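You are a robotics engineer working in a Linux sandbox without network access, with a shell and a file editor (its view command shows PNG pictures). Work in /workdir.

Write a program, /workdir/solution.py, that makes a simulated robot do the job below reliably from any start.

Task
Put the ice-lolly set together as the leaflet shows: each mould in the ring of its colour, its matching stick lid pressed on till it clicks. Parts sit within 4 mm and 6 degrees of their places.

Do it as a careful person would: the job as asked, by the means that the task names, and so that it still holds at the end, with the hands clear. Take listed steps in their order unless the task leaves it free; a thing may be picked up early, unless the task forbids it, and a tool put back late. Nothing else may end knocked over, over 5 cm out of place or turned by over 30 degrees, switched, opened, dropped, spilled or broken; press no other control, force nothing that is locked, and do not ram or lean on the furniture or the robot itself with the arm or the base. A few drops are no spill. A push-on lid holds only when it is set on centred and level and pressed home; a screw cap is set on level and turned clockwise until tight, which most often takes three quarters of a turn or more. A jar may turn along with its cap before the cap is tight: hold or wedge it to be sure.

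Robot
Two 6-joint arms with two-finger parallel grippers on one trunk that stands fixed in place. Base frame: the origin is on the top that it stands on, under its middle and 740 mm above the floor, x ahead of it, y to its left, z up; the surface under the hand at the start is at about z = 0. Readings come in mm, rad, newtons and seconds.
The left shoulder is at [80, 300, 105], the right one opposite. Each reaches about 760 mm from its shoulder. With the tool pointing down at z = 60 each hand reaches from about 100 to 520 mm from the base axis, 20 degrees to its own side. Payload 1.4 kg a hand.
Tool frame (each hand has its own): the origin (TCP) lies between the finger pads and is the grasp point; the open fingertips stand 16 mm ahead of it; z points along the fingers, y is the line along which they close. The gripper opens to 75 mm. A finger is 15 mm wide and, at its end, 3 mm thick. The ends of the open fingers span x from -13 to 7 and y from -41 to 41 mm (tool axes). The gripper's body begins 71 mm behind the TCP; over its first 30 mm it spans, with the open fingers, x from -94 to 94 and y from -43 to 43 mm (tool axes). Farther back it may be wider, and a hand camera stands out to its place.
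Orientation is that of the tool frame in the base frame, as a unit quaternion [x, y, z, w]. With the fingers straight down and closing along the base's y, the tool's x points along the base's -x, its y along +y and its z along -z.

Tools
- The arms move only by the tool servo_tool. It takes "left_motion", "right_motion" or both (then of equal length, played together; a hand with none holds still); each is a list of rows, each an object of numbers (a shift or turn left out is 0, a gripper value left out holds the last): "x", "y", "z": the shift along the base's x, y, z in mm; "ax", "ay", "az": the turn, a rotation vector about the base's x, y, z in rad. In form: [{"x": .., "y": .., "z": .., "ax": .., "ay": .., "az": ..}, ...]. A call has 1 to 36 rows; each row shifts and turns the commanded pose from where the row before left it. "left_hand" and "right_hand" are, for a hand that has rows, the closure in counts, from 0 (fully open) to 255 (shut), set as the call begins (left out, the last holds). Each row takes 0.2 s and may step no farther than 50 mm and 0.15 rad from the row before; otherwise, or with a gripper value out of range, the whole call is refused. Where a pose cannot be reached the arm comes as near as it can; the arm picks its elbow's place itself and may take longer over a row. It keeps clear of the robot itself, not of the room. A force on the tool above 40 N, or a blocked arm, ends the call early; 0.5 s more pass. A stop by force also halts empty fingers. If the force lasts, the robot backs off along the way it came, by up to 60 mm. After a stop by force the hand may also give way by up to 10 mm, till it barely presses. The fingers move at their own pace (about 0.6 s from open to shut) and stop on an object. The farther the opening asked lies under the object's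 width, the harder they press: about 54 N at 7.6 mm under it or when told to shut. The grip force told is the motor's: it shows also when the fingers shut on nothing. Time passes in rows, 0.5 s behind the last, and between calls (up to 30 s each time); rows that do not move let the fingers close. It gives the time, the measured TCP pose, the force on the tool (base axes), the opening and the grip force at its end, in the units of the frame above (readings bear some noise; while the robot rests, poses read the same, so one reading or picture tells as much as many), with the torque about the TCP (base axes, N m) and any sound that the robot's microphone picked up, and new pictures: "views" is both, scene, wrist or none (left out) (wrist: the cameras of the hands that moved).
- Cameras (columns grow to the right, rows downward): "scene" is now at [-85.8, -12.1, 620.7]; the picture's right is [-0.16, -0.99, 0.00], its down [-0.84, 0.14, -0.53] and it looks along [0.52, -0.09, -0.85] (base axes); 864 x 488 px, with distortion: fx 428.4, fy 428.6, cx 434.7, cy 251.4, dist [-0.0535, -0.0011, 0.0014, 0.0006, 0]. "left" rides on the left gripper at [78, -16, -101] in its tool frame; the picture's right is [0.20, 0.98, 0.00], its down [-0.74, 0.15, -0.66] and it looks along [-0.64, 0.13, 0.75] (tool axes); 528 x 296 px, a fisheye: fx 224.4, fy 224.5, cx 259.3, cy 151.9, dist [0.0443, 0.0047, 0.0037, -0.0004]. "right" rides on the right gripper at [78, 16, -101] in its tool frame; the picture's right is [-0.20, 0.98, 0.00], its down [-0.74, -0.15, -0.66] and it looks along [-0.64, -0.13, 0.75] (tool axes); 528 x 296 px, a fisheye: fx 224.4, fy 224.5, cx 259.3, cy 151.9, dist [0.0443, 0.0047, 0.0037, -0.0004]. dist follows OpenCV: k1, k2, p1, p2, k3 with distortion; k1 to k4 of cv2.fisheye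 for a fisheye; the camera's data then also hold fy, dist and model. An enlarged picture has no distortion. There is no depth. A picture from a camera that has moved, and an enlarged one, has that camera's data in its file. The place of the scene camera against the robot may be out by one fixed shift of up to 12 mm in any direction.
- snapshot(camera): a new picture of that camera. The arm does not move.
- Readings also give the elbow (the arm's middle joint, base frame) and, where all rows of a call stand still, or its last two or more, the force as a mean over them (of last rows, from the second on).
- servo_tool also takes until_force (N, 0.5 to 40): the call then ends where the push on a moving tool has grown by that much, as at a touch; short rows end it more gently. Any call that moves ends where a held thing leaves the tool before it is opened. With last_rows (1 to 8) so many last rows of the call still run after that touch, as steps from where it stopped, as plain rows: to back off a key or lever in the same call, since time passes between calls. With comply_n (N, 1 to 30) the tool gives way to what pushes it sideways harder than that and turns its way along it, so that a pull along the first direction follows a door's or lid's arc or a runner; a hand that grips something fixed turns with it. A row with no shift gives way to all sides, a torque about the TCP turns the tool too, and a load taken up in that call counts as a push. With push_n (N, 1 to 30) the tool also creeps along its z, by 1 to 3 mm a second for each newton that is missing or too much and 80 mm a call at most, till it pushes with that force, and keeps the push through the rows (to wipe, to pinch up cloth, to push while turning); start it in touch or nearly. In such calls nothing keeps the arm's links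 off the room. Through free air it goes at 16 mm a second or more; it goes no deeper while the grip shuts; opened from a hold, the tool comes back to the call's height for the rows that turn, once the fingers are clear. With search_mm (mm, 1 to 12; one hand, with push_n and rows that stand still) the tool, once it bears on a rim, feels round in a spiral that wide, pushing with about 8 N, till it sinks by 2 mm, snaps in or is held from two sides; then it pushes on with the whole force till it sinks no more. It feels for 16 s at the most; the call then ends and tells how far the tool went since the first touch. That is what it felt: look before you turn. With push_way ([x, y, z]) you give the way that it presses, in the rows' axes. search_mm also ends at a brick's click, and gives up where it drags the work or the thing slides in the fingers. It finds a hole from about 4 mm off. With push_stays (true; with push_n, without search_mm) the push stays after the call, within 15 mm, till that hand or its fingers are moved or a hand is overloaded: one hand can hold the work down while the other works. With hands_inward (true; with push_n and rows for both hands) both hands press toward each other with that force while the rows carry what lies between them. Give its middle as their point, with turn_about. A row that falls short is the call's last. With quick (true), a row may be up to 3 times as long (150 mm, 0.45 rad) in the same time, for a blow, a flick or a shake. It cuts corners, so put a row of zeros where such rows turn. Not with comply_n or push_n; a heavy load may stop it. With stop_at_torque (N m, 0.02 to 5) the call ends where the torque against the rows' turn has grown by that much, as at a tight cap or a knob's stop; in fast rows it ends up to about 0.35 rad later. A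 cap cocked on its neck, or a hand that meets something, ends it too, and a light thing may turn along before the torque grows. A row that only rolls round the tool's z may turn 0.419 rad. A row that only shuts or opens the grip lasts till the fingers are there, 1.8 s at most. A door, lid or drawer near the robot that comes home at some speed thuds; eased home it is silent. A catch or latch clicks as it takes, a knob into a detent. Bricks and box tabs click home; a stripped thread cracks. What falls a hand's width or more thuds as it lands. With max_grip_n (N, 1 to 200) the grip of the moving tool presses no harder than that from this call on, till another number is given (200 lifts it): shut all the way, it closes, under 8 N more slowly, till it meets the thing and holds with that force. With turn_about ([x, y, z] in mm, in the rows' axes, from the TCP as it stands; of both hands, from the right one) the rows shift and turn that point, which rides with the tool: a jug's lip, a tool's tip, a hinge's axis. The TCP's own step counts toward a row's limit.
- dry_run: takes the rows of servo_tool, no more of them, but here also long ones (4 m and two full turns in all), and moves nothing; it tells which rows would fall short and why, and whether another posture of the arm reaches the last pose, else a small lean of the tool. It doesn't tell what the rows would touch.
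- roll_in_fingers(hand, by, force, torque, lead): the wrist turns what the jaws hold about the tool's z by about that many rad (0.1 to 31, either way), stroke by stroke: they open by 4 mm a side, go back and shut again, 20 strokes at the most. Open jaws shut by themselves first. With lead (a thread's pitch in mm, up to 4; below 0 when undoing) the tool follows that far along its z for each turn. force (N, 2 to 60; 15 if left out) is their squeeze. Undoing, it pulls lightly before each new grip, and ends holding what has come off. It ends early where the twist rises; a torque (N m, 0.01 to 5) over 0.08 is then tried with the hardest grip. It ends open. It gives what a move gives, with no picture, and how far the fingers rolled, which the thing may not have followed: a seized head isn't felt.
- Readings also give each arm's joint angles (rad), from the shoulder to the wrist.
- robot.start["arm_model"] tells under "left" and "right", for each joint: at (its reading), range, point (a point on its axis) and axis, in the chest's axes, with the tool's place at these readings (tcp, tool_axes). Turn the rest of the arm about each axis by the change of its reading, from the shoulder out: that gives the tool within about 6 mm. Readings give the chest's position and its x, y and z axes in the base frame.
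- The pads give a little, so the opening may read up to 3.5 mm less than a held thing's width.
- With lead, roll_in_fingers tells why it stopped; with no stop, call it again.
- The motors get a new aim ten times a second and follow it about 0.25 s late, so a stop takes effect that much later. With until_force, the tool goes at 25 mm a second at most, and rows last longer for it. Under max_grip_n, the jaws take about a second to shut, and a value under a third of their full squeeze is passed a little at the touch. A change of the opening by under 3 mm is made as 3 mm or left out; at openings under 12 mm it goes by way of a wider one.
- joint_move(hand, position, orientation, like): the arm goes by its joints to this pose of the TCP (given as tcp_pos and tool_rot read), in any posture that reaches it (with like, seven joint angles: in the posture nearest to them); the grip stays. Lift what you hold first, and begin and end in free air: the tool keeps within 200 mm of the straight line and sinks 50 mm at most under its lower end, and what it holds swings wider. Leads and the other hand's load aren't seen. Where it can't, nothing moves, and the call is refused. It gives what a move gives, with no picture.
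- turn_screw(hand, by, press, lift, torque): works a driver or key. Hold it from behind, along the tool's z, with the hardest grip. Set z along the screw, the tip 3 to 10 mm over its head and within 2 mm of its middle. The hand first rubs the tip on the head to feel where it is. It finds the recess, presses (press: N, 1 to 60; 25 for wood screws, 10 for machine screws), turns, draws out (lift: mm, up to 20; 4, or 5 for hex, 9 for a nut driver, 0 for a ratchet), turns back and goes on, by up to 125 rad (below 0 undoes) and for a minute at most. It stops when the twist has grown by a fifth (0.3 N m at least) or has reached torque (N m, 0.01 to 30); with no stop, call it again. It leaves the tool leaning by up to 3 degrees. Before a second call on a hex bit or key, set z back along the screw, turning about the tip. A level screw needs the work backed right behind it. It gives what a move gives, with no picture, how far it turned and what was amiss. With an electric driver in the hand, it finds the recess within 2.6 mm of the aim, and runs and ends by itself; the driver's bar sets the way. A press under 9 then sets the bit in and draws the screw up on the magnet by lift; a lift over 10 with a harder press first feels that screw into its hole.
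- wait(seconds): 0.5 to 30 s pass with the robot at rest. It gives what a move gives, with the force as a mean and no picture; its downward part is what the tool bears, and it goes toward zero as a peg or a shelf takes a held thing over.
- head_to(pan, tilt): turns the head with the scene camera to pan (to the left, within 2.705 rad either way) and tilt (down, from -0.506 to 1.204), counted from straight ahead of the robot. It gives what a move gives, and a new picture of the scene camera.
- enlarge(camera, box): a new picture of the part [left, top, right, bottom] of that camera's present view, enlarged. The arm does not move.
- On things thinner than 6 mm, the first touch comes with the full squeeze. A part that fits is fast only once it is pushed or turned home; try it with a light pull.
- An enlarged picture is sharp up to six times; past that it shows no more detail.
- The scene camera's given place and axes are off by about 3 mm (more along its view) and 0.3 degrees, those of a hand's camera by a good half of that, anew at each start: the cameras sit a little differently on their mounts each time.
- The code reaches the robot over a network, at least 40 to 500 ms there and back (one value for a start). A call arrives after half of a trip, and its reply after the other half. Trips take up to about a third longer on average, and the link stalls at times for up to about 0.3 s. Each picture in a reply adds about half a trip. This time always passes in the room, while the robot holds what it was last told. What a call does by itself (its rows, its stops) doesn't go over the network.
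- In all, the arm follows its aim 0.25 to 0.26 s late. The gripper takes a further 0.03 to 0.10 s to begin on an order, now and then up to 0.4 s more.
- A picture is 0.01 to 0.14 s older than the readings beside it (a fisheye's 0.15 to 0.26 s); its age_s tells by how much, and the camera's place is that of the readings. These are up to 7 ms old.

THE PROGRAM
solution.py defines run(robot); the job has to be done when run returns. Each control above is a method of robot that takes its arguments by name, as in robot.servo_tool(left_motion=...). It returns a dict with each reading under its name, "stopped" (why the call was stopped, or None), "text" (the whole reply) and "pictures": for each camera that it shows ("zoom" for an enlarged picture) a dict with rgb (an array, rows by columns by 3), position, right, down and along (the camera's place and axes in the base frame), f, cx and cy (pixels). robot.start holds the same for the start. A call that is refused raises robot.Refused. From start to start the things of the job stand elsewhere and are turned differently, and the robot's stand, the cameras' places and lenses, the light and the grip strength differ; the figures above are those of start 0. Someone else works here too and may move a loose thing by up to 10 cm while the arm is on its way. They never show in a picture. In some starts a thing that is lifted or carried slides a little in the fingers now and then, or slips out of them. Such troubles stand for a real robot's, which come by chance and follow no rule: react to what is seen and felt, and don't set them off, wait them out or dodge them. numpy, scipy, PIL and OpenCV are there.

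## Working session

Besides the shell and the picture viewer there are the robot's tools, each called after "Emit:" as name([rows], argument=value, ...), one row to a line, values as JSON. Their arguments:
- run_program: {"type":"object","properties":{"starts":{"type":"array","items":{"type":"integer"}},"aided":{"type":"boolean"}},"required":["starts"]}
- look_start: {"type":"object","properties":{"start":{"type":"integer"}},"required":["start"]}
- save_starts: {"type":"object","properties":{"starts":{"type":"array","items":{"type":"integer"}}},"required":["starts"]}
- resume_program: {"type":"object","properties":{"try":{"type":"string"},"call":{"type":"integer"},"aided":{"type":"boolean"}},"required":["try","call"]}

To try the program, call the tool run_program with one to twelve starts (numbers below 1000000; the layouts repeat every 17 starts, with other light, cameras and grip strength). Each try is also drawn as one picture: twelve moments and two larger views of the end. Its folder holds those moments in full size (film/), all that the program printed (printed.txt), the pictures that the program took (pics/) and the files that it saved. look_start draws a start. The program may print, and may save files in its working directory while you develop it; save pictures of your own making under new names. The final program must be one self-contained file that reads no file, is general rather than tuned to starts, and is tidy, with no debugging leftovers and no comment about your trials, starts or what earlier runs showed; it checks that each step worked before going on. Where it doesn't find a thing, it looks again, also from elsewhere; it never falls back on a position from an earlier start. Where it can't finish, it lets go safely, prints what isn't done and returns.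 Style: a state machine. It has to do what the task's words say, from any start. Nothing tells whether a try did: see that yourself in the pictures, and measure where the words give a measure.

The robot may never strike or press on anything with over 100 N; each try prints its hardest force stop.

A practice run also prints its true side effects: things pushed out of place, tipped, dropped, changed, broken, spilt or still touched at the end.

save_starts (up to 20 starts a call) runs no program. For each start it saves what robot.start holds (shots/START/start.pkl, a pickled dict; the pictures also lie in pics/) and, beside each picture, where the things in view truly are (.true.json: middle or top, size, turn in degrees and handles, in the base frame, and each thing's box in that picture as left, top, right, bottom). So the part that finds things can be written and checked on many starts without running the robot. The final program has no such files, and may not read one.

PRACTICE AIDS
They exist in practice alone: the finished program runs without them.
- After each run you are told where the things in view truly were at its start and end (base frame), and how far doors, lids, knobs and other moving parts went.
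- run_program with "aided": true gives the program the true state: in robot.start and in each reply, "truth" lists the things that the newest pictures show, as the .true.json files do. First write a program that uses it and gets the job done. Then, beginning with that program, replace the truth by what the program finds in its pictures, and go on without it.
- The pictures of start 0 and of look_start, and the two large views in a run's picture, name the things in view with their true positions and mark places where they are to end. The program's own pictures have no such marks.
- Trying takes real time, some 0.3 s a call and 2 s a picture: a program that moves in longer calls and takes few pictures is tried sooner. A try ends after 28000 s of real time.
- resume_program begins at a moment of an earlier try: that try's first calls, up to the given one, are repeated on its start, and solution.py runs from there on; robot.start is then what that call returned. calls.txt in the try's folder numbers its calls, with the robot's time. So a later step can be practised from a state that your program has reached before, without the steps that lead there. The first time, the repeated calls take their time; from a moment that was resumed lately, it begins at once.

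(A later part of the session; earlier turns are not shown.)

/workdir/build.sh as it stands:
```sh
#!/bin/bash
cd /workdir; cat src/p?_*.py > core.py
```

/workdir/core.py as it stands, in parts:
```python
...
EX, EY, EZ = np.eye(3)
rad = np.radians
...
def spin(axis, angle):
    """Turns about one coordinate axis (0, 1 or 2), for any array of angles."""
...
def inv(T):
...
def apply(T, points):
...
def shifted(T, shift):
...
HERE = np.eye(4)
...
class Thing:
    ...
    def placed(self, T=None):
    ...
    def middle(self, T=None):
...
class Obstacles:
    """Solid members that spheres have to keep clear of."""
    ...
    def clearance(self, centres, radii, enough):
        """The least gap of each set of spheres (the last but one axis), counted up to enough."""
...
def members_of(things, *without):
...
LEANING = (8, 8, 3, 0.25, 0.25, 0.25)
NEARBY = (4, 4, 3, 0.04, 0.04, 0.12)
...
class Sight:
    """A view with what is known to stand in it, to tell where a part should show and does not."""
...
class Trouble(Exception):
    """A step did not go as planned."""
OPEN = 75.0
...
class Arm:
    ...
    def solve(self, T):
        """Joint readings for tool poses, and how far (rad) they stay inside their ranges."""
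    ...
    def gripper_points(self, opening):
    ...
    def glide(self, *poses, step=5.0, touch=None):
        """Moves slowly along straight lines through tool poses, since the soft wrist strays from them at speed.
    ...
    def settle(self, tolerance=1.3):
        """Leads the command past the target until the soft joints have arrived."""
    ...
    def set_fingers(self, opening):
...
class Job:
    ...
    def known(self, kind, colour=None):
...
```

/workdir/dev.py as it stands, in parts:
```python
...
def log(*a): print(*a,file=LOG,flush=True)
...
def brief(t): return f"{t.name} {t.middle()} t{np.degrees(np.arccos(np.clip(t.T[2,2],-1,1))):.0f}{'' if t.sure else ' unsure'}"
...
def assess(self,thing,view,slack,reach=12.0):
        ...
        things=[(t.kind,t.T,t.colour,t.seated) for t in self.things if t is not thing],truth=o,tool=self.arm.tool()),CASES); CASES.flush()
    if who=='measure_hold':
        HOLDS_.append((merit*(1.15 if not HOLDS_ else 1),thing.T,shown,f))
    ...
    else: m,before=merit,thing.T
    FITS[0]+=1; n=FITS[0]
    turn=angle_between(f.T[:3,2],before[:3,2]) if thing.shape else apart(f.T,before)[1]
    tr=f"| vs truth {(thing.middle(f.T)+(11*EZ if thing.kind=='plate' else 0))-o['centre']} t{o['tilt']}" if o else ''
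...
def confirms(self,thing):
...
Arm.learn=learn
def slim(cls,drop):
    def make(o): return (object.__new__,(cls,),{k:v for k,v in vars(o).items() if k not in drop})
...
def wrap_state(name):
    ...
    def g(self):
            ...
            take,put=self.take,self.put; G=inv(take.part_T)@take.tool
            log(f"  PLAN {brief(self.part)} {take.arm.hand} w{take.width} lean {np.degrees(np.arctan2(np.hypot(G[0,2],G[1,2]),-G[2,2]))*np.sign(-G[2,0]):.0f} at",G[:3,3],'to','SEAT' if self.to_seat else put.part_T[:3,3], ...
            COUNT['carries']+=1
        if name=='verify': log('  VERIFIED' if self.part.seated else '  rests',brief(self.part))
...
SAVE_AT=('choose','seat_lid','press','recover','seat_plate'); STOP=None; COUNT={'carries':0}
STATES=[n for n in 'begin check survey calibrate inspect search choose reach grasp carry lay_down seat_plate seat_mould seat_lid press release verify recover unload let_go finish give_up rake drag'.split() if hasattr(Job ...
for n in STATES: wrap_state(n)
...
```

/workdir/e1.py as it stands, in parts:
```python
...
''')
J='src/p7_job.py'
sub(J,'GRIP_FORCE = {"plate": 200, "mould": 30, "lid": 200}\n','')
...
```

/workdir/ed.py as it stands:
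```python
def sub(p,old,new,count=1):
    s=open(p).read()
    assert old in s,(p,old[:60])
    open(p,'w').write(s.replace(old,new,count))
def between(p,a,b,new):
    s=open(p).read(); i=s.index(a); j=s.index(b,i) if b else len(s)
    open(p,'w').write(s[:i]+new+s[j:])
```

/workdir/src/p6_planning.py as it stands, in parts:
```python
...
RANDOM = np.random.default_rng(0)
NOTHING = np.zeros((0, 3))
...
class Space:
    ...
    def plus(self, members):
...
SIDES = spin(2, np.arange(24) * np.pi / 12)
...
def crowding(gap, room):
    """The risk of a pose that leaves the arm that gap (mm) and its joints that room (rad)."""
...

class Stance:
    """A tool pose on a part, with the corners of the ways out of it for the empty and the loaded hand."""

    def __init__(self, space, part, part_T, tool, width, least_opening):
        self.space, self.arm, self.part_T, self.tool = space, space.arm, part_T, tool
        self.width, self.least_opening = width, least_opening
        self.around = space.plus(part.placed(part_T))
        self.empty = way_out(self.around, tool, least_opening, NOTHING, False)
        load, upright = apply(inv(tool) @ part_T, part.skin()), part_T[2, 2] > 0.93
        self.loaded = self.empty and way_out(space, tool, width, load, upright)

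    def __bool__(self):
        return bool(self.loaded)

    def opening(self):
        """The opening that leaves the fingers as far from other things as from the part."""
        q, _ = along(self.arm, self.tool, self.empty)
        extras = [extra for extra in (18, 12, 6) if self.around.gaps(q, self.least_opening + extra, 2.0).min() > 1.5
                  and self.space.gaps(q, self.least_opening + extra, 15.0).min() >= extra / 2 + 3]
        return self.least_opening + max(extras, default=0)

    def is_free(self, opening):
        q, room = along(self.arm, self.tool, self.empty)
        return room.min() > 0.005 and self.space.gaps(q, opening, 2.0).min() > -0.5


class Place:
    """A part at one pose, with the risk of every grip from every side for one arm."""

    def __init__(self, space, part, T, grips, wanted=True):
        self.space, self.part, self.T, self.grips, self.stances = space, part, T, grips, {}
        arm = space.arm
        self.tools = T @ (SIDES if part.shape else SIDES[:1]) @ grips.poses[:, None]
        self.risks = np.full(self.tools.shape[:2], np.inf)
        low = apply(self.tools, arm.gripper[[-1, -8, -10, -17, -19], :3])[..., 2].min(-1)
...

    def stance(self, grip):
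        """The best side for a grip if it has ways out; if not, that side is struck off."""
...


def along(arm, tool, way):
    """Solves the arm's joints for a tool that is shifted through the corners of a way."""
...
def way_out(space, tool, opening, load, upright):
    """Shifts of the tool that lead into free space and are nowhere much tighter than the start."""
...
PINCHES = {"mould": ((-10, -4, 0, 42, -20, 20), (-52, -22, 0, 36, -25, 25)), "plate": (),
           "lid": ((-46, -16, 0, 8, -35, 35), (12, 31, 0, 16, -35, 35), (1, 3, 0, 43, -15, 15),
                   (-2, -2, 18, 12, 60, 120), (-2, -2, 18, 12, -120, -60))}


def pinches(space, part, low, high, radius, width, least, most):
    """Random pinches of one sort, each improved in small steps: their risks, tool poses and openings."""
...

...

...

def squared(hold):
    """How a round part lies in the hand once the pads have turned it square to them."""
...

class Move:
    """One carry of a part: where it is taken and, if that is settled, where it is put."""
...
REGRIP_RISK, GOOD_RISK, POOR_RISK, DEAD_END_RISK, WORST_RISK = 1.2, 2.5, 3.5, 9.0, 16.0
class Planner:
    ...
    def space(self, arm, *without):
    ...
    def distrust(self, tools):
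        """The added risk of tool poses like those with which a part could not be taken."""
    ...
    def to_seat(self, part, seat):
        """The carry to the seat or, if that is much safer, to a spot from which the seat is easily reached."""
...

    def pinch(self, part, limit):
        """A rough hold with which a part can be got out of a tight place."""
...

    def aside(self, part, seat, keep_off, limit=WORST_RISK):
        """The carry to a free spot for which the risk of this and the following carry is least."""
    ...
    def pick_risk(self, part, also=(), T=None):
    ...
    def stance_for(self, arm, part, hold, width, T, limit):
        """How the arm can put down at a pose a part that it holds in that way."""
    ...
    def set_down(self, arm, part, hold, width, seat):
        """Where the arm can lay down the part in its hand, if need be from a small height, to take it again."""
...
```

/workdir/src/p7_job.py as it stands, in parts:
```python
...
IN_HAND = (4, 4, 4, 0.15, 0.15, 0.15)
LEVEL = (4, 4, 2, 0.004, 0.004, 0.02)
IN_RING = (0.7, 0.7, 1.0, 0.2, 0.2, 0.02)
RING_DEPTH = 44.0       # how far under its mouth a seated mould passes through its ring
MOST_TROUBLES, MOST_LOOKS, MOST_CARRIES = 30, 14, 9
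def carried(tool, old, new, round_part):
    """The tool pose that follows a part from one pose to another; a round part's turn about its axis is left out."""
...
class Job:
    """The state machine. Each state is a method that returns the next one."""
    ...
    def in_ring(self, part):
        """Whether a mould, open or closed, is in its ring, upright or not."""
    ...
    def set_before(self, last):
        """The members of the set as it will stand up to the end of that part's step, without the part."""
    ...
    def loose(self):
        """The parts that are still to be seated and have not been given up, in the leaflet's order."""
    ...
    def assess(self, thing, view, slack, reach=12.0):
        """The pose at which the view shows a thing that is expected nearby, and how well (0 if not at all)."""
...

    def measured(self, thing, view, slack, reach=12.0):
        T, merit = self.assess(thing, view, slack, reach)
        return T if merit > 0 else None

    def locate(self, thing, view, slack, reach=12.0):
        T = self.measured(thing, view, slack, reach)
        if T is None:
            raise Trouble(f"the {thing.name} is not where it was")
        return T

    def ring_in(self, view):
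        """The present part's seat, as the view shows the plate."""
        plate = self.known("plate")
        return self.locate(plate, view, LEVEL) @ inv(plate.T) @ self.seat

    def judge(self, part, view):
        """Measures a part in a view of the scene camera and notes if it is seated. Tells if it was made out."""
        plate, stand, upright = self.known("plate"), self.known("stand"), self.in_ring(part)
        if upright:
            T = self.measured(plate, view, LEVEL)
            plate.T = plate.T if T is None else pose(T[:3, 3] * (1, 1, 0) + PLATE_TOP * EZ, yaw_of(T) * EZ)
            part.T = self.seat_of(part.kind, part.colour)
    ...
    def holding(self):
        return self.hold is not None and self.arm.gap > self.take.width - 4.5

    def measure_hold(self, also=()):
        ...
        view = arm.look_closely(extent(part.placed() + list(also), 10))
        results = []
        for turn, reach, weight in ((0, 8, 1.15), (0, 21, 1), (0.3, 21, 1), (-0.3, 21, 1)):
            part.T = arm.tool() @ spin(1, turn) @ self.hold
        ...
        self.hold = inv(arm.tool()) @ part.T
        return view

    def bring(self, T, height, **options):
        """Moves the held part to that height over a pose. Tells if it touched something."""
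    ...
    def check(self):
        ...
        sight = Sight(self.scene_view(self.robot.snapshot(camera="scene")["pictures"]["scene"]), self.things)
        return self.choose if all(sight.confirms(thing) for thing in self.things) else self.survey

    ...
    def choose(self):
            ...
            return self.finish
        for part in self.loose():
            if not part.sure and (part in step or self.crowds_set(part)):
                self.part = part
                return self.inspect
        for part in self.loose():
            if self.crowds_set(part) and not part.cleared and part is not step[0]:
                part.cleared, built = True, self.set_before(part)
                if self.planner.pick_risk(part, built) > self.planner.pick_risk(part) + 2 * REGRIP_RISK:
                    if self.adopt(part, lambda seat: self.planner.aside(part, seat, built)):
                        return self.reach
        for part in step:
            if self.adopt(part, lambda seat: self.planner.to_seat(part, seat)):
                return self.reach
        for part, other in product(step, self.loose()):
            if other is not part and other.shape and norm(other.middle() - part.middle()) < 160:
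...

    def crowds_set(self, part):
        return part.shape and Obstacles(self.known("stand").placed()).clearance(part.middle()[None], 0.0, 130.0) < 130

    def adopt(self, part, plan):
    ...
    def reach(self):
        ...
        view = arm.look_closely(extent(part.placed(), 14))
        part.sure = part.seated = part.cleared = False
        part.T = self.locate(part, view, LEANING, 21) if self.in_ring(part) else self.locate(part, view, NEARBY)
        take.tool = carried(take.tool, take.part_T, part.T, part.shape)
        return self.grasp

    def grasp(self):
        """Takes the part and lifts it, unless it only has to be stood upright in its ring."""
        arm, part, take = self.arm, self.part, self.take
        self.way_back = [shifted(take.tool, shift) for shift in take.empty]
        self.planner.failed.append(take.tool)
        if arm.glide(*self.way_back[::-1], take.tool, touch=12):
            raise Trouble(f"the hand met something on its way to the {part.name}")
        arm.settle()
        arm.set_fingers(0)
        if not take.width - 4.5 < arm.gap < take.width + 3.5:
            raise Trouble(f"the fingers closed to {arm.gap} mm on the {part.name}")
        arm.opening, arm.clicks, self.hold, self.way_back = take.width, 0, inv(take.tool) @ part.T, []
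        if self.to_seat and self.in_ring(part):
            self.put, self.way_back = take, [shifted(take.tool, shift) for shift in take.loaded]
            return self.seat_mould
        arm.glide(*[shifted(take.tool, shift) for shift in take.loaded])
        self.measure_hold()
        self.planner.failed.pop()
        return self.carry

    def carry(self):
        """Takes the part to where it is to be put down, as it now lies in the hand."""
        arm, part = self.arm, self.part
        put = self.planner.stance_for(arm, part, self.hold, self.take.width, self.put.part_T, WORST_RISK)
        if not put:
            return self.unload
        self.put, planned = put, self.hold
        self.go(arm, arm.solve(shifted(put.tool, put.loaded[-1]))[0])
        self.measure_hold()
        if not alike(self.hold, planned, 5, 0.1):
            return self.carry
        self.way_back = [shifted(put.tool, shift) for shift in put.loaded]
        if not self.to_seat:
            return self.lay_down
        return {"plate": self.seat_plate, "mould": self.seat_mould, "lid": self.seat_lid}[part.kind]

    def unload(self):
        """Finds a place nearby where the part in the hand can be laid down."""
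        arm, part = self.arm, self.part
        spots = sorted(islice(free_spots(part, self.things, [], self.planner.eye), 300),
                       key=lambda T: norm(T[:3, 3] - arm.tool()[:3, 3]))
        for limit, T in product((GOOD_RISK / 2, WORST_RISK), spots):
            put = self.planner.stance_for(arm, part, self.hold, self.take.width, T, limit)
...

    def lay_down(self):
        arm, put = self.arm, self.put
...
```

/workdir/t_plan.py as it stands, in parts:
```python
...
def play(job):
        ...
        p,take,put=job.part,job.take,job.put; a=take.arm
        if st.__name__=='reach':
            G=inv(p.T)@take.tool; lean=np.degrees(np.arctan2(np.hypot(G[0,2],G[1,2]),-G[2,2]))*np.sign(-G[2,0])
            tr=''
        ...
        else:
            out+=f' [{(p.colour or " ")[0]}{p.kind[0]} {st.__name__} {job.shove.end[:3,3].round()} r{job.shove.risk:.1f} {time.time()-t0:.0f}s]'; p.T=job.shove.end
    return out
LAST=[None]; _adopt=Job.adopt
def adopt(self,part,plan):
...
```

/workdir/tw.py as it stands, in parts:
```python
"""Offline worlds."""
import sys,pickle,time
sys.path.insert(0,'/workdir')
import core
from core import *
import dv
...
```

```bash
cd /workdir; python3 - <<'E'
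from ed import *
p='src/p6_planning.py'
between(p,'class Stance','class Place','''class Stance:
    """A tool pose on a part, with the corners of the ways out of it for the empty and the loaded hand.

    With a stroke, the fingers do not close but rake the part along by that shift.
    """

    def __init__(self, space, part, part_T, tool, width, least_opening, stroke=None):
        self.space, self.arm, self.part_T, self.tool = space, space.arm, part_T, tool
        self.width, self.least_opening, self.rakes = width, least_opening, stroke is not None
        self.around = space.plus(part.placed(part_T))
        self.empty = way_out(self.around, tool, least_opening, NOTHING, False)
        if self.rakes:
            onward = self.empty and way_out(space, shifted(tool, stroke), width, NOTHING, False)
            self.loaded = onward and [stroke] + [stroke + shift for shift in onward]
        else:
            load, upright = apply(inv(tool) @ part_T, part.skin()), part_T[2, 2] > 0.93
            self.loaded = self.empty and way_out(space, tool, width, load, upright)

    def __bool__(self):
        return bool(self.loaded)

    def opening(self):
        """The opening that leaves the fingers as far from other things as from the part."""
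        q, _ = along(self.arm, self.tool, self.empty)
        extras = [extra for extra in (18, 12, 6) if self.around.gaps(q, self.least_opening + extra, 2.0).min() > 1.5
                  and self.space.gaps(q, self.least_opening + extra, 15.0).min() >= extra / 2 + 3 and not self.rakes]
        return self.least_opening + max(extras, default=0)

    def is_free(self):
        q, room = along(self.arm, self.tool, self.empty)
        return room.min() > 0.005 and self.space.gaps(q, self.arm.opening, 2.0).min() > -0.5


''')
between(p,'def pinches','def squared','''def improved(rate, limits, strides):
    """Random trials within limits, each bettered in ever smaller steps. rate gives their risks and more."""
    low, high = np.array(limits, float).T
    best = RANDOM.uniform(low, high, (12000, len(low)))
    best = best[np.argsort(rate(*best.T)[0])[:16]]
    for scale in np.geomspace(1.5, 0.2, 10):
        changes = RANDOM.normal(0, scale, (30,) + best.shape) * strides * (np.arange(30) > 0)[:, None, None]
        trials = np.clip(best + changes, low, high)
        best = trials[rate(*trials.reshape(-1, len(low)).T)[0].reshape(30, -1).argmin(0), np.arange(len(best))]
    return zip(*rate(*best.T))


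def passage_risks(arm, stations):
    """The risk of each trial, given its stations: the space, the tool's pose and the opening at each."""
    solved = [arm.solve(tools) for _, tools, _ in stations]
    room = np.min([room for _, room in solved], 0)
    risks, good = np.full(len(room), np.inf), np.flatnonzero(room > 0.03)
    if len(good):
        gaps = [space.gaps(q[good], openings[good], 15.0) for (space, _, openings), (q, _) in zip(stations, solved)]
        risks[good] = crowding(np.min(gaps, 0), room[good])
    return risks


def pinches(space, part, low, high, radius, width, least, most):
    """Pinches of one sort, each as its risk and what makes up its stance."""
    arm, around, body = space.arm, space.plus(part.placed()), Obstacles(Thing(part.kind, HERE).placed())
    square, leeway = rad(most + least) / 2, rad(most - least) / 2

    def rate(height, side, skew, lean, depth, spare):
        def grips(slant):
            poses = spin(2, side) @ shifted(spin(0, slant) @ spin(1, lean), radius * EX + height[:, None] * EZ)
            return shifted(poses, -depth[:, None] * poses[:, :3, 2])

        tools = part.T @ grips(square + skew * leeway)
        risks = passage_risks(arm, [(around, tools, width + spare), (space, tools, width + spare / 2), (space, tools, width + 0 * spare)])
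        good = np.isfinite(risks)
        shut = body.clearance(apply(grips(square)[good], arm.gripper_points(width + 4.0)), arm.gripper[:, 3], 1.6)
        risks[good] += 30 * (1.6 - shut)
        return risks + skew ** 2 + (depth / 13) ** 2, tools, width + spare

    limits = ((low, high), (-4, 4), (-1, 1), (-4, 4), (-3, 11), (6, 34))
    return [(risk, space, tool, width, opening) for risk, tool, opening in improved(rate, limits, (2, 0.1, 0.2, 0.1, 2, 3))]


def rakes(space, part, way):
    """Strokes that put a fingertip behind a part and draw it along a level way, each given as for pinches."""
    arm, around, body = space.arm, space.plus(part.placed()), Obstacles(part.placed())
    tips = arm.gripper[:, 2] > -1

    def rate(x, y, z, heading, lean, roll, across):
        tools, opening = spin(2, heading) @ spin(1, lean) @ spin(2, roll), np.abs(across)
        tools = shifted(tools, part.middle() + np.c_[x, y, z] - 14 * tools[:, :3, 2] - across[:, None] / 2 * tools[:, :3, 1])
        risks = passage_risks(arm, [(around, shifted(tools, -back * tools[:, :3, 2]), opening) for back in (0, 9, 20, 40)]
                              + [(space, shifted(tools, share * STROKE * way), opening) for share in (0.2, 0.5, 1.0)])
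        good = np.isfinite(risks)
        fingertips = apply(tools[good], arm.gripper_points(opening[good])[:, tips])
        bite = body.clearance(fingertips[:, None] + np.arange(3, 25, 3.0)[:, None, None] * way, 0.0, 60.0).min(-1)
        risks[good] += 1.5 * np.maximum(bite + 5, 0)
        return risks, tools, opening

    limits = ((-55, 55), (-55, 55), (-20, 20), (-4, 4), (np.pi / 2, np.pi), (-4, 4), (-OPEN, OPEN))
    return [(risk, space, tool, opening, opening, STROKE * way)
            for risk, tool, opening in improved(rate, limits, (3, 3, 2, 0.1, 0.06, 0.1, 5))]


''')
sub(p,'''(-2, -2, 18, 12, -120, -60))}
''','''(-2, -2, 18, 12, -120, -60))}
STROKE = 60.0
''')
between(p,'''    def pinch(self, part, limit):''','''    def aside(self''','''    def least_risky(self, part, trials, limit):
        for risk, space, *how in sorted(((risk + self.distrust(tool), space, tool, *rest) for risk, space, tool, *rest in trials),
                                        key=lambda trial: trial[0]):
            take = risk < limit and Stance(space, part, part.T, *how)
            if take:
                return Move(risk, take, None)
        return None

    def pinch(self, part, limit):
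        """A rough hold with which a part can be got out of a tight place."""
        return self.least_risky(part, [trial for arm, sort in product(self.arms, PINCHES[part.kind])
                                       for trial in pinches(self.space(arm, part), part, *sort)], limit)

    def rake(self, part):
        """A stroke that draws a part which cannot be held toward a place where it can."""
        others, skin, trials = Obstacles(members_of(self.things, part)), apply(part.T, part.skin()), []
        for way in SIDES[::3, :3, 0] if part.shape else ():
            gaps = others.clearance(skin + np.arange(0, 100, 10.0)[:, None, None] * way, 0.0, 1.0)
            free = np.minimum.accumulate(gaps) > min(gaps[0], 0.0) - 1.5
            onward = min([WORST_RISK] + [self.pick_risk(part, T=shifted(part.T, 10 * k * way)) + k / 4 for k in (3, 6, 9) if free[k]])
            if onward < WORST_RISK:
                trials += [(risk + onward / 2, *how) for arm in self.arms for risk, *how in rakes(self.space(arm, part), part, way)]
        return self.least_risky(part, trials, WORST_RISK)

''')
E
./build.sh; cat > t_rake.py <<'E'
from tw import *
job=world(13); p=job.known('lid','yellow'); P=job.planner; rack=job.known('lid rack'); arm=job.arms[1]
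for n in ('plate','green lid','orange lid'):
    job.things.remove(next(t for t in job.things if t.name==n))
for k in range(3):
    t=time.time(); m=P.rake(p)
    if m:
        st=m.take; L=inv(rack.T)@st.tool; q,room=arm.solve(st.tool)
        print('risk %.1f'%m.risk,'z',L[:3,2].round(2).tolist(),'x',L[:3,0].round(2).tolist(),'tips',apply(L,[(0,-st.width/2,16),(0,st.width/2,16)]).round().tolist(),'gap %.1f room %.2f'%(st.around.gaps(q[None],st.width,15.)[0],room),st.empty,st.loaded,'%.0fs'%(time.time()-t))
    else: print(None,time.time()-t)
E
python3 t_rake.py
```

```text
risk 4.3 z [0.79, -0.59, -0.19] x [0.57, 0.81, -0.15] tips [[65.0, 32.0, 42.0], [83.0, 32.0, 113.0]] gap -14.5 room 0.26 [array([-45.4,  39.2,   0. ]), array([-64. ,  55.3,   4.7])] [array([-42.4, -42.4,   0. ]), array([-83.3,  -7.1,  10.2])] 9s
risk 3.4 z [0.8, -0.16, -0.57] x [-0.19, -0.98, 0.01] tips [[84.0, -3.0, 83.0], [45.0, 4.0, 25.0]] gap 5.3 room 0.49 [array([-43.4,  12.1,  31.5])] [array([-42.4, -42.4,   0. ]), array([-85.8, -30.3,  31.5])] 9s
risk 8.8 z [0.36, -0.87, -0.33] x [0.93, 0.32, 0.17] tips [[30.0, -8.0, 35.0], [28.0, -22.0, 68.0]] gap -24.2 room -0.47 [array([-26.8,  13.4,   0. ]), array([-34.3,  35.9,   8.2])] [array([-42.4, -42.4,   0. ]), array([-58.8,   6.9,  18.1])] 9s
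```

```bash
cd /workdir; python3 - <<'E'
from ed import *
p='src/p6_planning.py'
sub(p,"for way in SIDES[::3, :3, 0] if part.shape else ():","for way in SIDES[::3, :3, 0] if abs(part.T[2, 2]) < 0.8 else ():")
sub(p,'''"""A stroke that draws a part which cannot be held toward a place where it can."""''','''"""A stroke that draws a lying part which cannot be held toward a place where it can."""''')
p='src/p7_job.py'
sub(p,'''LEVEL = (4, 4, 2, 0.004, 0.004, 0.02)
''','''LEVEL = (4, 4, 2, 0.004, 0.004, 0.02)
STILL = (4, 4, 2, 0.004, 0.004, 0.06)
''')
between(p,'''    def measured(self''','''    def ring_in''','''    def measured(self, thing, view, slack, reach=12.0):
        T, merit = self.assess(thing, view, slack, reach)
        return T if merit > 0 else None

    def likeliest(self, thing, view, trials):
        """The best of several fits, each given as a pose to begin from, its slack, its reach and its weight."""
        before, results = thing.T, []
        for thing.T, slack, reach, weight in trials:
            T, merit = self.assess(thing, view, slack, reach)
            results.append((weight * merit, T))
        thing.T = before
        merit, T = max(results, key=lambda result: result[0])
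        return T if merit > 0 else None

    def locate(self, thing, view, slack, reach=12.0):
        T = self.measured(thing, view, slack, reach)
        if T is None:
            raise Trouble(f"the {thing.name} is not where it was")
        return T

''')
sub(p,"        return self.hold is not None and self.arm.gap > self.take.width - 4.5",'''        return self.hold is not None and self.fingers_stopped()

    def fingers_stopped(self):
        """Whether the fingers have stopped at about the part's width. Its edges sink into the pads."""
        return self.arm.gap > 0.85 * self.take.width - 2.5''')
between(p,'''        results = []
        for turn, reach, weight in''','''        return view

    def bring''','''        T = self.likeliest(part, view, [(arm.tool() @ spin(1, turn) @ self.hold, IN_HAND, reach, weight) for turn, reach, weight
                                        in ((0, 8, 1.15), (0, 21, 1), (0.3, 21, 1), (-0.3, 21, 1))])
        if T is None:
            raise Trouble(f"the {part.name} cannot be made out in the hand")
        part.T, self.hold = T, inv(arm.tool()) @ T
''')
sub(p,"all(sight.confirms(thing) for thing in self.things) else self.survey","all(sight.confirms(thing) for thing in self.things if thing.sure) else self.survey")
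between(p,'''        for part in self.loose():
            if self.crowds_set(part) and not part.cleared''','''        for part, other in product(step''','''        for part in self.loose():
            if self.crowds_set(part) and not part.cleared and part is not step[0] and not self.in_ring(part):
                part.cleared, built = True, self.set_before(part)
                if self.crowds_set(part, 5) or self.planner.pick_risk(part, built) > self.planner.pick_risk(part) + 2 * REGRIP_RISK:
                    if self.adopt(part, lambda seat: self.planner.aside(part, seat, built) or self.planner.pinch(part, WORST_RISK)):
                        return self.reach
        for part in step:
            if self.adopt(part, lambda seat: self.planner.to_seat(part, seat)):
                return self.reach
        for part in step:
            if self.adopt(part, lambda seat: self.planner.rake(part)):
                return self.reach
''')
sub(p,'''    def crowds_set(self, part):
        return part.shape and Obstacles(self.known("stand").placed()).clearance(part.middle()[None], 0.0, 130.0) < 130
''','''    def crowds_set(self, part, distance=130.0):
        base = self.known("stand").placed()[:1]
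        return part.shape and Obstacles(base).clearance(part.middle()[None] * (1, 1, 0) + 8 * EZ, 0.0, distance) < distance
''')
between(p,'''        part.sure = part.seated = part.cleared = False''','''        if self.to_seat and self.in_ring(part):''','''        part.sure = part.seated = part.cleared = False
        T = self.likeliest(part, view, [(part.T, LEANING, 21, 1)] if self.in_ring(part) else
                           [(part.T, STILL, 12, 1.15), (part.T, NEARBY, 12, 1)])
        if T is None and not (part.shape and Sight(view, self.things, halo=8).confirms(part)):
            raise Trouble(f"the {part.name} is not where it was")
        part.T = part.T if T is None else T
        take.tool = carried(take.tool, take.part_T, part.T, part.shape)
        if not take.is_free():
            part.sure = True
            return self.choose
        return self.approach

    def approach(self):
        """Moves the fingers in round or behind the part."""
        arm, take = self.arm, self.take
        self.way_back = [shifted(take.tool, shift) for shift in take.empty]
        self.planner.failed.append(take.tool)
        if arm.glide(*self.way_back[::-1], take.tool, touch=12):
            raise Trouble(f"the hand met something on its way to the {self.part.name}")
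        arm.settle()
        return self.rake if take.rakes else self.grasp

    def rake(self):
        end, *self.way_back = [shifted(self.take.tool, shift) for shift in self.take.loaded]
        if self.arm.glide(end, touch=12):
            self.way_back = [shifted(self.take.tool, shift) for shift in [0 * EZ] + self.take.empty]
        self.arm.glide(*self.way_back)
        self.way_back = []
        self.things.remove(self.part)
        return self.survey

    def grasp(self):
        """Takes the part and lifts it, unless it only has to be stood upright in its ring."""
        arm, part, take = self.arm, self.part, self.take
        arm.set_fingers(0)
        if not self.fingers_stopped() or arm.gap > take.width + 3.5:
            raise Trouble(f"the fingers closed to {arm.gap} mm on the {part.name}")
        arm.opening, arm.clicks, self.hold, self.way_back = take.width, 0, inv(take.tool) @ part.T, []
        if not self.put:
            self.hold = squared(self.hold)
''')
between(p,'''        put = self.planner.stance_for(arm, part, self.hold, self.take.width, self.put.part_T, WORST_RISK)''','''        if not put:''','''        put = self.put and self.planner.stance_for(arm, part, self.hold, self.take.width, self.put.part_T, WORST_RISK)
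''')
between(p,'''    def unload(self):''','''    def lay_down''','''    def unload(self):
        """Finds a place where the part in the hand can be laid down."""
        self.to_seat, self.put = False, self.planner.set_down(self.arm, self.part, self.hold, self.take.width, self.seat)
        return self.carry if self.put else self.let_go

''')
p='dev.py'
between(p,"    if who=='measure_hold':","    FITS[0]+=1; n=FITS[0]\n    turn","""    if who=='likeliest':
        fr=sys._getframe(k); trials=fr.f_locals['trials']; HOLDS_.append((merit*trials[len(HOLDS_)][3],thing.T,shown,f))
        if len(HOLDS_)<len(trials): return T,merit
        j=int(np.argmax([h[0] for h in HOLDS_])); m,_,shown,f=HOLDS_[j]; before=HOLDS_[0][1]; who=sys._getframe(k+1).f_code.co_name+f'[{j}]'; HOLDS_.clear()
    else: m,before=merit,thing.T
""")
between(p,"            log(f\"  PLAN","            COUNT['carries']+=1","""            log(f"  PLAN {brief(self.part)} {take.arm.hand} w{take.width:.0f} lean {np.degrees(np.arctan2(np.hypot(G[0,2],G[1,2]),-G[2,2]))*np.sign(-G[2,0]):.0f} r{RISK[0]:.1f} to",
                *(['SEAT'] if self.to_seat else [put.part_T[:3,3],f"t{np.degrees(np.arccos(min(1,put.part_T[2,2]))):.0f}"] if put else ['RAKE' if take.rakes else 'PINCH']),'ways at',G[:3,3],'z',take.tool[:3,2].round(2).tolist(),*[np.round(w).astype(int).tolist() for w in (take.empty,take.loaded)+((put.loaded,put.empty) if put else ())],f'cpu {time.process_time()-t:.1f}')
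""")
sub(p,"def slim(cls,drop):","""RISK=[0]; _adopt=Job.adopt
def adopt(self,part,plan):
    m=_adopt(self,part,plan)
    if m: RISK[0]=m.risk
    return m
Job.adopt=adopt
def slim(cls,drop):""")
sub(p,"give_up rake drag","give_up rake approach")
p='t_plan.py'
sub(p,"        if st.__name__=='reach':\n","""        if not put:
            out+=f' [{p.colour[0]}{p.kind[0]} {a.hand[0]} {"RAKE" if take.rakes else "PINCH"} w{take.width:.0f} r{LAST[0].risk:.1f} {time.time()-t0:.0f}s'
            if take.rakes: p.T=shifted(p.T,.7*take.loaded[0])
            else:
                put=job.planner.set_down(a,p,squared(inv(take.tool)@p.T),take.width,job.seat); out+=f' down {put.part_T[:3,3].round() if put else None} {time.time()-t0:.0f}s'
                if put: p.T=put.part_T
            out+=']'
        else:
""")
between(p,"        else:\n            out+=f' [{(p.colour or \" \")[0]}{p.kind[0]} {st","    return out\nLAST","")
E
./build.sh; time python3 t_plan.py
```

```text
0: [ym l a105 w42 r0.4 via] [yl r PINCH w43 r0.9 3s down [ 159. -185.   21.] 4s] [rl r a-75 w8 r1.8 via] [bl r a-105 w43 r1.6 via] 9s
1: [yl r a135 w43 r1.2 via] [ol r a-90 w43 r1.8 via] [pl r a-142 w8 r0.9 via] [bl l a-67 w43 r1.9 via] [gl r a-15 w16 r2.2] 13s
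2: [ol r a-105 w43 r1.3 via] [rl r a135 w43 r1.2 via] [pl r a-45 w16 r0.4 via] 7s
3: [yl r a-90 w43 r1.5 via] [bl l a-67 w8 r1.8 via] 8s
4: [yl r a135 w43 r1.4 via] [bl r a98 w16 r0.8 via] 6s
5: [om r a-45 w36 r1.5 via] [rl r a90 w8 r2.2 via] [pl r a-67 w8 r1.6 via] 7s
6: [ol l a105 w8 r2.4 via] [rl r a-90 w8 r0.7 via] [pl r a-75 w16 r1.3 via] [bl r a-67 w8 r1.7 via] 11s
7: [yl r a-67 w16 r0.3 via] [rl r a-83 w43 r1.3 via] [pl r a-67 w8 r1.7 via] [bl r a105 w16 r1.1 via] 7s
8: [bm l a135 w42 r1.0 via] [ol r a120 w16 r1.0 via] [rl r a112 w43 r1.1 via] [bl r a-97 w43 r1.6 via] [gl r a120 w43 r1.3 via] 9s
9: [ p r a-23 w8 r0.4 via] [yl r a-105 w8 r0.7 via] [ol r a-120 w8 r0.8 via] [pl r a-90 w43 r1.2 via] 9s
10: [bm l a120 w42 r1.1 via] [ol r a120 w8 r2.7 via] [rl r a-67 w43 r1.1 via] [pl r a-90 w43 r1.8 via] 11s
11: [om r a-75 w42 r1.2 via] [yl r a-60 w8 r2.1 via] [ol l a-97 w8 r0.8 via] [ol l a82 w16 r2.4] [bl r a-105 w43 r1.2 via] 10s
12: [bl r a-90 w43 r2.0 via] [yl r a98 w16 r0.8 via] [ol r a-90 w43 r1.2 via] [rl r PINCH w8 r0.6 3s down [150. 209.  21.] 4s] [gl r a-82 w8 r2.1 via] 14s
13: [bm l a60 w42 r0.4 via] [ol r a-97 w43 r1.5 via] [yl r RAKE w27 r13.0 15s] [yl l a120 w8 r3.5 via] [bl r a-67 w16 r1.3 via] [gl r a-75 w8 r1.7 via] 43s
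14: [yl r a-60 w8 r1.7 via] [ol r a-97 w43 r1.4 via] [rl r a113 w16 r0.9 via] 5s
15: [om r a-30 w42 r0.3 via] [rl r a135 w43 r1.6 via] [bl r a-97 w43 r1.9 via] 9s
16: [ol r a-67 w43 r1.1 via] [rl r a128 w43 r2.3 via] [pl r a120 w16 r1.0 via] [gl r a-135 w8 r1.4 via] 15s
real	1m37.065s
user	3m7.900s
sys	0m4.500s
```

```bash
cd /workdir && ls && cat build.sh && wc -l src/*.py && cat solution.py && cat dev.py && cat lt.sh lg.sh
```

```text
__pycache__
build.sh
cal1.pkl
cal1.py
cal2.py
cal3.py
cal4.pkl
cal4.py
cams.pkl
core.py
dev.py
dv.py
e1.py
ed.py
exp.py
lg.sh
lt.sh
mont.py
pics
runs
shots
solution.py
solution_stub.py
src
start0
sv.py
t1.py
t_begin.py
t_dbg.py
t_edge.py
t_furn.py
t_gap.py
t_list.py
t_look.py
t_park.py
t_parts.py
t_pinch.py
t_plan.py
t_rake.py
t_room.py
t_wall.py
t_world.py
tau.py
tq.py
tw.py
v
#!/bin/bash
cd /workdir; cat src/p?_*.py > core.py
   175 src/p1_geometry.py
   221 src/p2_shapes.py
   265 src/p3_vision.py
   376 src/p4_finding.py
   255 src/p5_arm.py
   483 src/p6_planning.py
   635 src/p7_job.py
  2410 total
import sys
sys.path.insert(0,'/workdir')
import dev
def run(robot): dev.run(robot)
"""Development wrapper: logs calls, states and fits to files in the run's folder."""
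import sys, pickle, time, traceback, json, glob, os, copyreg
sys.path.insert(0,'/workdir')
import core
from core import *
from dv import overlay, undump
np.set_printoptions(precision=1,suppress=True,linewidth=200)
cv2.setNumThreads(1)
LOG=open('log.txt','w'); TRACK=open('track.txt','w')
def log(*a): print(*a,file=LOG,flush=True)
class Proxy:
    def __init__(s,robot,n=0): s.r=robot; s.start=robot.start; s.Refused=robot.Refused; s.n=n; s.truth={}; s.note(robot.start); s.t=0
    def note(s,rep):
        t=rep.get('truth') or []
        for o in (t['things'] if isinstance(t,dict) else t):
            old=s.truth.get(o['name']); s.truth[o['name']]=o
            if old and 'shirt' not in o['name'] and norm(np.subtract(o['centre'],old['centre']))>6 and not (JOB and JOB.part and tname(JOB.part)==o['name'] and JOB.hold is not None): log('  MOVED',o['name'],old['centre'],'->',o['centre'],'t',o.get('tilt'),'call',s.n)
    def __getattr__(s,name):
        f=getattr(s.r,name)
        def call(**k):
            s.n+=1; rep=f(**k); s.note(rep)
            if name=='enlarge' and k['camera'] in HANDS:
                a=JOB.arms[HANDS.index(k['camera'])]; d=rep['pictures']['zoom']['position']-(forward(a.hand,a.q)@a.mount)[:3,3]
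                if norm(d)>0.6: log('   #drift',d)
            if name=='servo_tool':
                s.t=rep['time']
                extra=[l for l in rep['text'].split('\n') if l and not l.startswith(('left_','right_','time','chest','head','truth')) and 'allow a turn' not in l and 'so far' not in l and l!=rep['stopped']]
                h='left' if 'left_motion' in k else 'right'; a=JOB.arms[HANDS.index(h)]
                q=joints_from_reading(h,rep[h+'_joint angles']); T=forward(h,q); qc=inverse(h,a.aim)[0]
                opts={x:v for x,v in k.items() if not x.endswith('motion')}
                who=sys._getframe(3).f_code.co_name; G=stepped(a.aim,-a.lead)
                print(json.dumps([h,who,JOB.hold is not None,a.q.tolist(),qc.tolist(),q.tolist(),rep[h+'_ft_force'],rep[h+'_torque']]),file=TRACK,flush=True)
                log(f"   #{s.n} t{rep['time']} {h[0]} {who} {len(k[h+'_motion'])} {opts or ''} off",T[:3,3]-G[:3,3],f"{np.degrees(apart(T,G)[1]):.1f}d F",rep[h+'_ft_force'],'gap',rep[h+'_finger_gap'],*(['T',rep[h+'_torque'],[(o['centre'],o['tilt']) for n,o in s.truth.items() if n.startswith(JOB.part.colour)]] if who=='push' else []),*(['**',rep['stopped'],extra] if extra or rep['stopped'] else []))
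            return rep
        return call
JOB=None; FITS=[0]
def tname(t): return {'plate':'white rack plate','stand':'steel lolly stand'}.get(t.kind) or f"{t.colour} {'lolly mould' if t.kind=='mould' else 'stick lid'}"
def brief(t): return f"{t.name} {t.middle()} t{np.degrees(np.arccos(np.clip(t.T[2,2],-1,1))):.0f}{'' if t.sure else ' unsure'}"
_assess=Job.assess; CASES=open('cases.pkl','wb')
_fit=core.fit_thing
def fit_thing_kept(*a,**k):
    f=_fit(*a,**k); fit_thing_kept.last=(a[0],f); return f
core.fit_thing=fit_thing_kept
def assess(self,thing,view,slack,reach=12.0):
    T,merit=_assess(self,thing,view,slack,reach); shown,f=fit_thing_kept.last
    k=1
    while sys._getframe(k).f_code.co_name in('measured','locate','ring_in'): k+=1
    who=sys._getframe(k).f_code.co_name; o=self.robot.truth.get(tname(thing))
    pickle.dump(dict(call=self.robot.n,who=who,T=view.T,white=self.white if view.size[0]>600 else self.arm.white,thing=(thing.kind,thing.T,thing.colour),slack=slack,reach=reach,clicked=set(self.clicked),
        things=[(t.kind,t.T,t.colour,t.seated) for t in self.things if t is not thing],truth=o,tool=self.arm.tool()),CASES); CASES.flush()
    if who=='likeliest':
        fr=sys._getframe(k); trials=fr.f_locals['trials']; HOLDS_.append((merit*trials[len(HOLDS_)][3],thing.T,shown,f))
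        if len(HOLDS_)<len(trials): return T,merit
        j=int(np.argmax([h[0] for h in HOLDS_])); m,_,shown,f=HOLDS_[j]; before=HOLDS_[0][1]; who=sys._getframe(k+1).f_code.co_name+f'[{j}]'; HOLDS_.clear()
    else: m,before=merit,thing.T
    FITS[0]+=1; n=FITS[0]
    turn=angle_between(f.T[:3,2],before[:3,2]) if thing.shape else apart(f.T,before)[1]
    tr=f"| vs truth {(thing.middle(f.T)+(11*EZ if thing.kind=='plate' else 0))-o['centre']} t{o['tilt']}" if o else ''
    log(f"  fit{n} {who} {thing.name} at",f.T[:3,3],f"t{np.degrees(np.arccos(min(1,f.T[2,2]))):.1f} moved",f.T[:3,3]-before[:3,3],f"{np.degrees(turn):.1f}d n={f.count} share={f.share:.2f}{'' if m else ' REJECTED'}",tr)
    cv2.imwrite(f'fit{n:03d}.jpg',overlay(view,[(s,T) for c,s,T in shown.placed(f.T) if c in HUES]),[1,80])
    return T,merit
Job.assess=assess; HOLDS_=[]
_conf=Sight.confirms
def confirms(self,thing):
    r=_conf(self,thing)
    if not r:
        FITS[0]+=1; log(f'  fit{FITS[0]} NOT CONFIRMED',brief(thing),self.agreement(thing,self.view.mask(thing.colour)) if thing.shape else '')
        cv2.imwrite(f'fit{FITS[0]:03d}.jpg',overlay(self.view,[(s,T) for c,s,T in thing.placed()]),[1,80])
    return r
Sight.confirms=confirms
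_fp=Sight.find_parts
def find_parts(self,colour,kinds):
    r=_fp(self,colour,kinds)
    if JOB.robot.n>15:
        for p in r: log('  found',brief(p))
    return r
Sight.find_parts=find_parts
_learn=Arm.learn
def learn(self,view,things,doubt):
    n=len(self.marks); m=_learn(self,view,things,doubt); FITS[0]+=1
    e=self.error
    log(f"  fit{FITS[0]} learn {self.hand} doubt {doubt:.0f} miss {m:.1f} marks +{len(self.marks)-n} q",self.q,'err',np.degrees(e[:6]),e[6:9])
    cv2.imwrite(f'fit{FITS[0]:03d}.jpg',overlay(view,[(s,T) for t in things for c,s,T in t.placed() if c in COLOURS and apply(inv(view.T),T[:3,3])[2]>60],2),[1,70])
    return m
Arm.learn=learn
RISK=[0]; _adopt=Job.adopt
def adopt(self,part,plan):
    m=_adopt(self,part,plan)
    if m: RISK[0]=m.risk
    return m
Job.adopt=adopt
def slim(cls,drop):
    def make(o): return (object.__new__,(cls,),{k:v for k,v in vars(o).items() if k not in drop})
    return make
class Pk(pickle.Pickler):
    dispatch_table={**copyreg.dispatch_table,View:slim(View,('image','hsv','masks','edges')),Planner:slim(Planner,('grips',))}
    def persistent_id(s,o): return 'robot' if isinstance(o,Proxy) else None
def dump(job,f): Pk(open(f,'wb')).dump(job)
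def wrap_state(name):
    f=getattr(Job,name)
    def g(self):
        t=time.process_time(); log(f"> {name} {self.part.name if self.part and name not in ('choose','check','survey') else ''} call {self.robot.n}")
        if name in SAVE_AT: dump(self,f'state_{self.robot.n}_{name}.pkl')
        try: r=f(self)
        except Exception as e: log('!!',name,repr(e)); dump(self,f'trouble_{self.robot.n}.pkl'); raise
        if name=='choose' and r and r.__name__=='reach':
            take,put=self.take,self.put; G=inv(take.part_T)@take.tool
            log(f"  PLAN {brief(self.part)} {take.arm.hand} w{take.width:.0f} lean {np.degrees(np.arctan2(np.hypot(G[0,2],G[1,2]),-G[2,2]))*np.sign(-G[2,0]):.0f} r{RISK[0]:.1f} to",
                *(['SEAT'] if self.to_seat else [put.part_T[:3,3],f"t{np.degrees(np.arccos(min(1,put.part_T[2,2]))):.0f}"] if put else ['RAKE' if take.rakes else 'PINCH']),'ways at',G[:3,3],'z',take.tool[:3,2].round(2).tolist(),*[np.round(w).astype(int).tolist() for w in (take.empty,take.loaded)+((put.loaded,put.empty) if put else ())],f'cpu {time.process_time()-t:.1f}')
            COUNT['carries']+=1
        if name=='verify': log('  VERIFIED' if self.part.seated else '  rests',brief(self.part))
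        if STOP and STOP(self,name): return None
        return r
    g.__name__=name; setattr(Job,name,g)
SAVE_AT=('choose','seat_lid','press','recover','seat_plate'); STOP=None; COUNT={'carries':0}
STATES=[n for n in 'begin check survey calibrate inspect search choose reach grasp carry lay_down seat_plate seat_mould seat_lid press release verify recover unload let_go finish give_up rake approach'.split() if hasattr(Job,n)]
for n in STATES: wrap_state(n)
def run(robot,resume=None,state=None):
    global JOB
    t=time.time()
    if resume:
        _,n,name=os.path.basename(resume)[:-4].split('_',2); P=Proxy(robot,int(n)); JOB=undump('/workdir/runs/'+resume,P)
        JOB.planner.grips=Planner(JOB.arms,JOB.things).grips
        for thing in JOB.things: thing.shape=SHAPES.get(thing.kind); thing.members=Thing(thing.kind,thing.T,thing.colour).members
    else: P=Proxy(robot); JOB=Job(P); name='begin'
    import builtins
    core.print=lambda *a: log('PRINT',*a)
    try: JOB.run(getattr(JOB,state or name))
    except Exception: log(traceback.format_exc()); print(traceback.format_exc()[-500:])
    print(f'calls {P.n} undone {len(JOB.undone())} carries {COUNT["carries"]} troubles {JOB.troubles} real {time.time()-t:.0f}s cpu {time.process_time():.0f}s')
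#!/bin/bash
# lt.sh run start [width]: plans, troubles and results only (plain successes folded)
python3 - $@ <<'P'
import sys,re
L=[l.rstrip() for l in open(f'/workdir/runs/{sys.argv[1]}_start{sys.argv[2]}/log.txt')]
w=int(sys.argv[3]) if len(sys.argv)>3 else 130; call=0; out=[]
for l in L:
    m=re.match(r'> \w+ .*call (\d+)',l)
    if m: call=m.group(1)
    if re.search(r'PLAN|MOVED|^!!|VERIFIED|  rests|NOT CONF|found|Traceback|Error|^> (search|unload|give_up|let_go|inspect|rake|drag)',l):
        l=re.sub(r' ways .*','',l).replace('np.float64',''); l=re.sub(r'(\d)\.\d*',r'\1',l); l=re.sub(r'\[ +','[',l); l=re.sub(r' +',' ',l).replace("Trouble(","").strip()
        if 'VERIFIED' in l and out and 'PLAN' in out[-1]:
            out[-1]='ok '+' '.join(out[-1].split()[2:4]); continue
        out.append(f'{call} {l}'[:w])
s='\n'.join(out); print(re.sub(r'(?m)^(ok .*)\n(?=ok )',r'\1; ',s))
P
#!/bin/bash
# lg.sh run start [width]: log without plain moves
grep -v "^   #[^*]*$" /workdir/runs/$1_start$2/log.txt | cut -c1-${3:-200}
```

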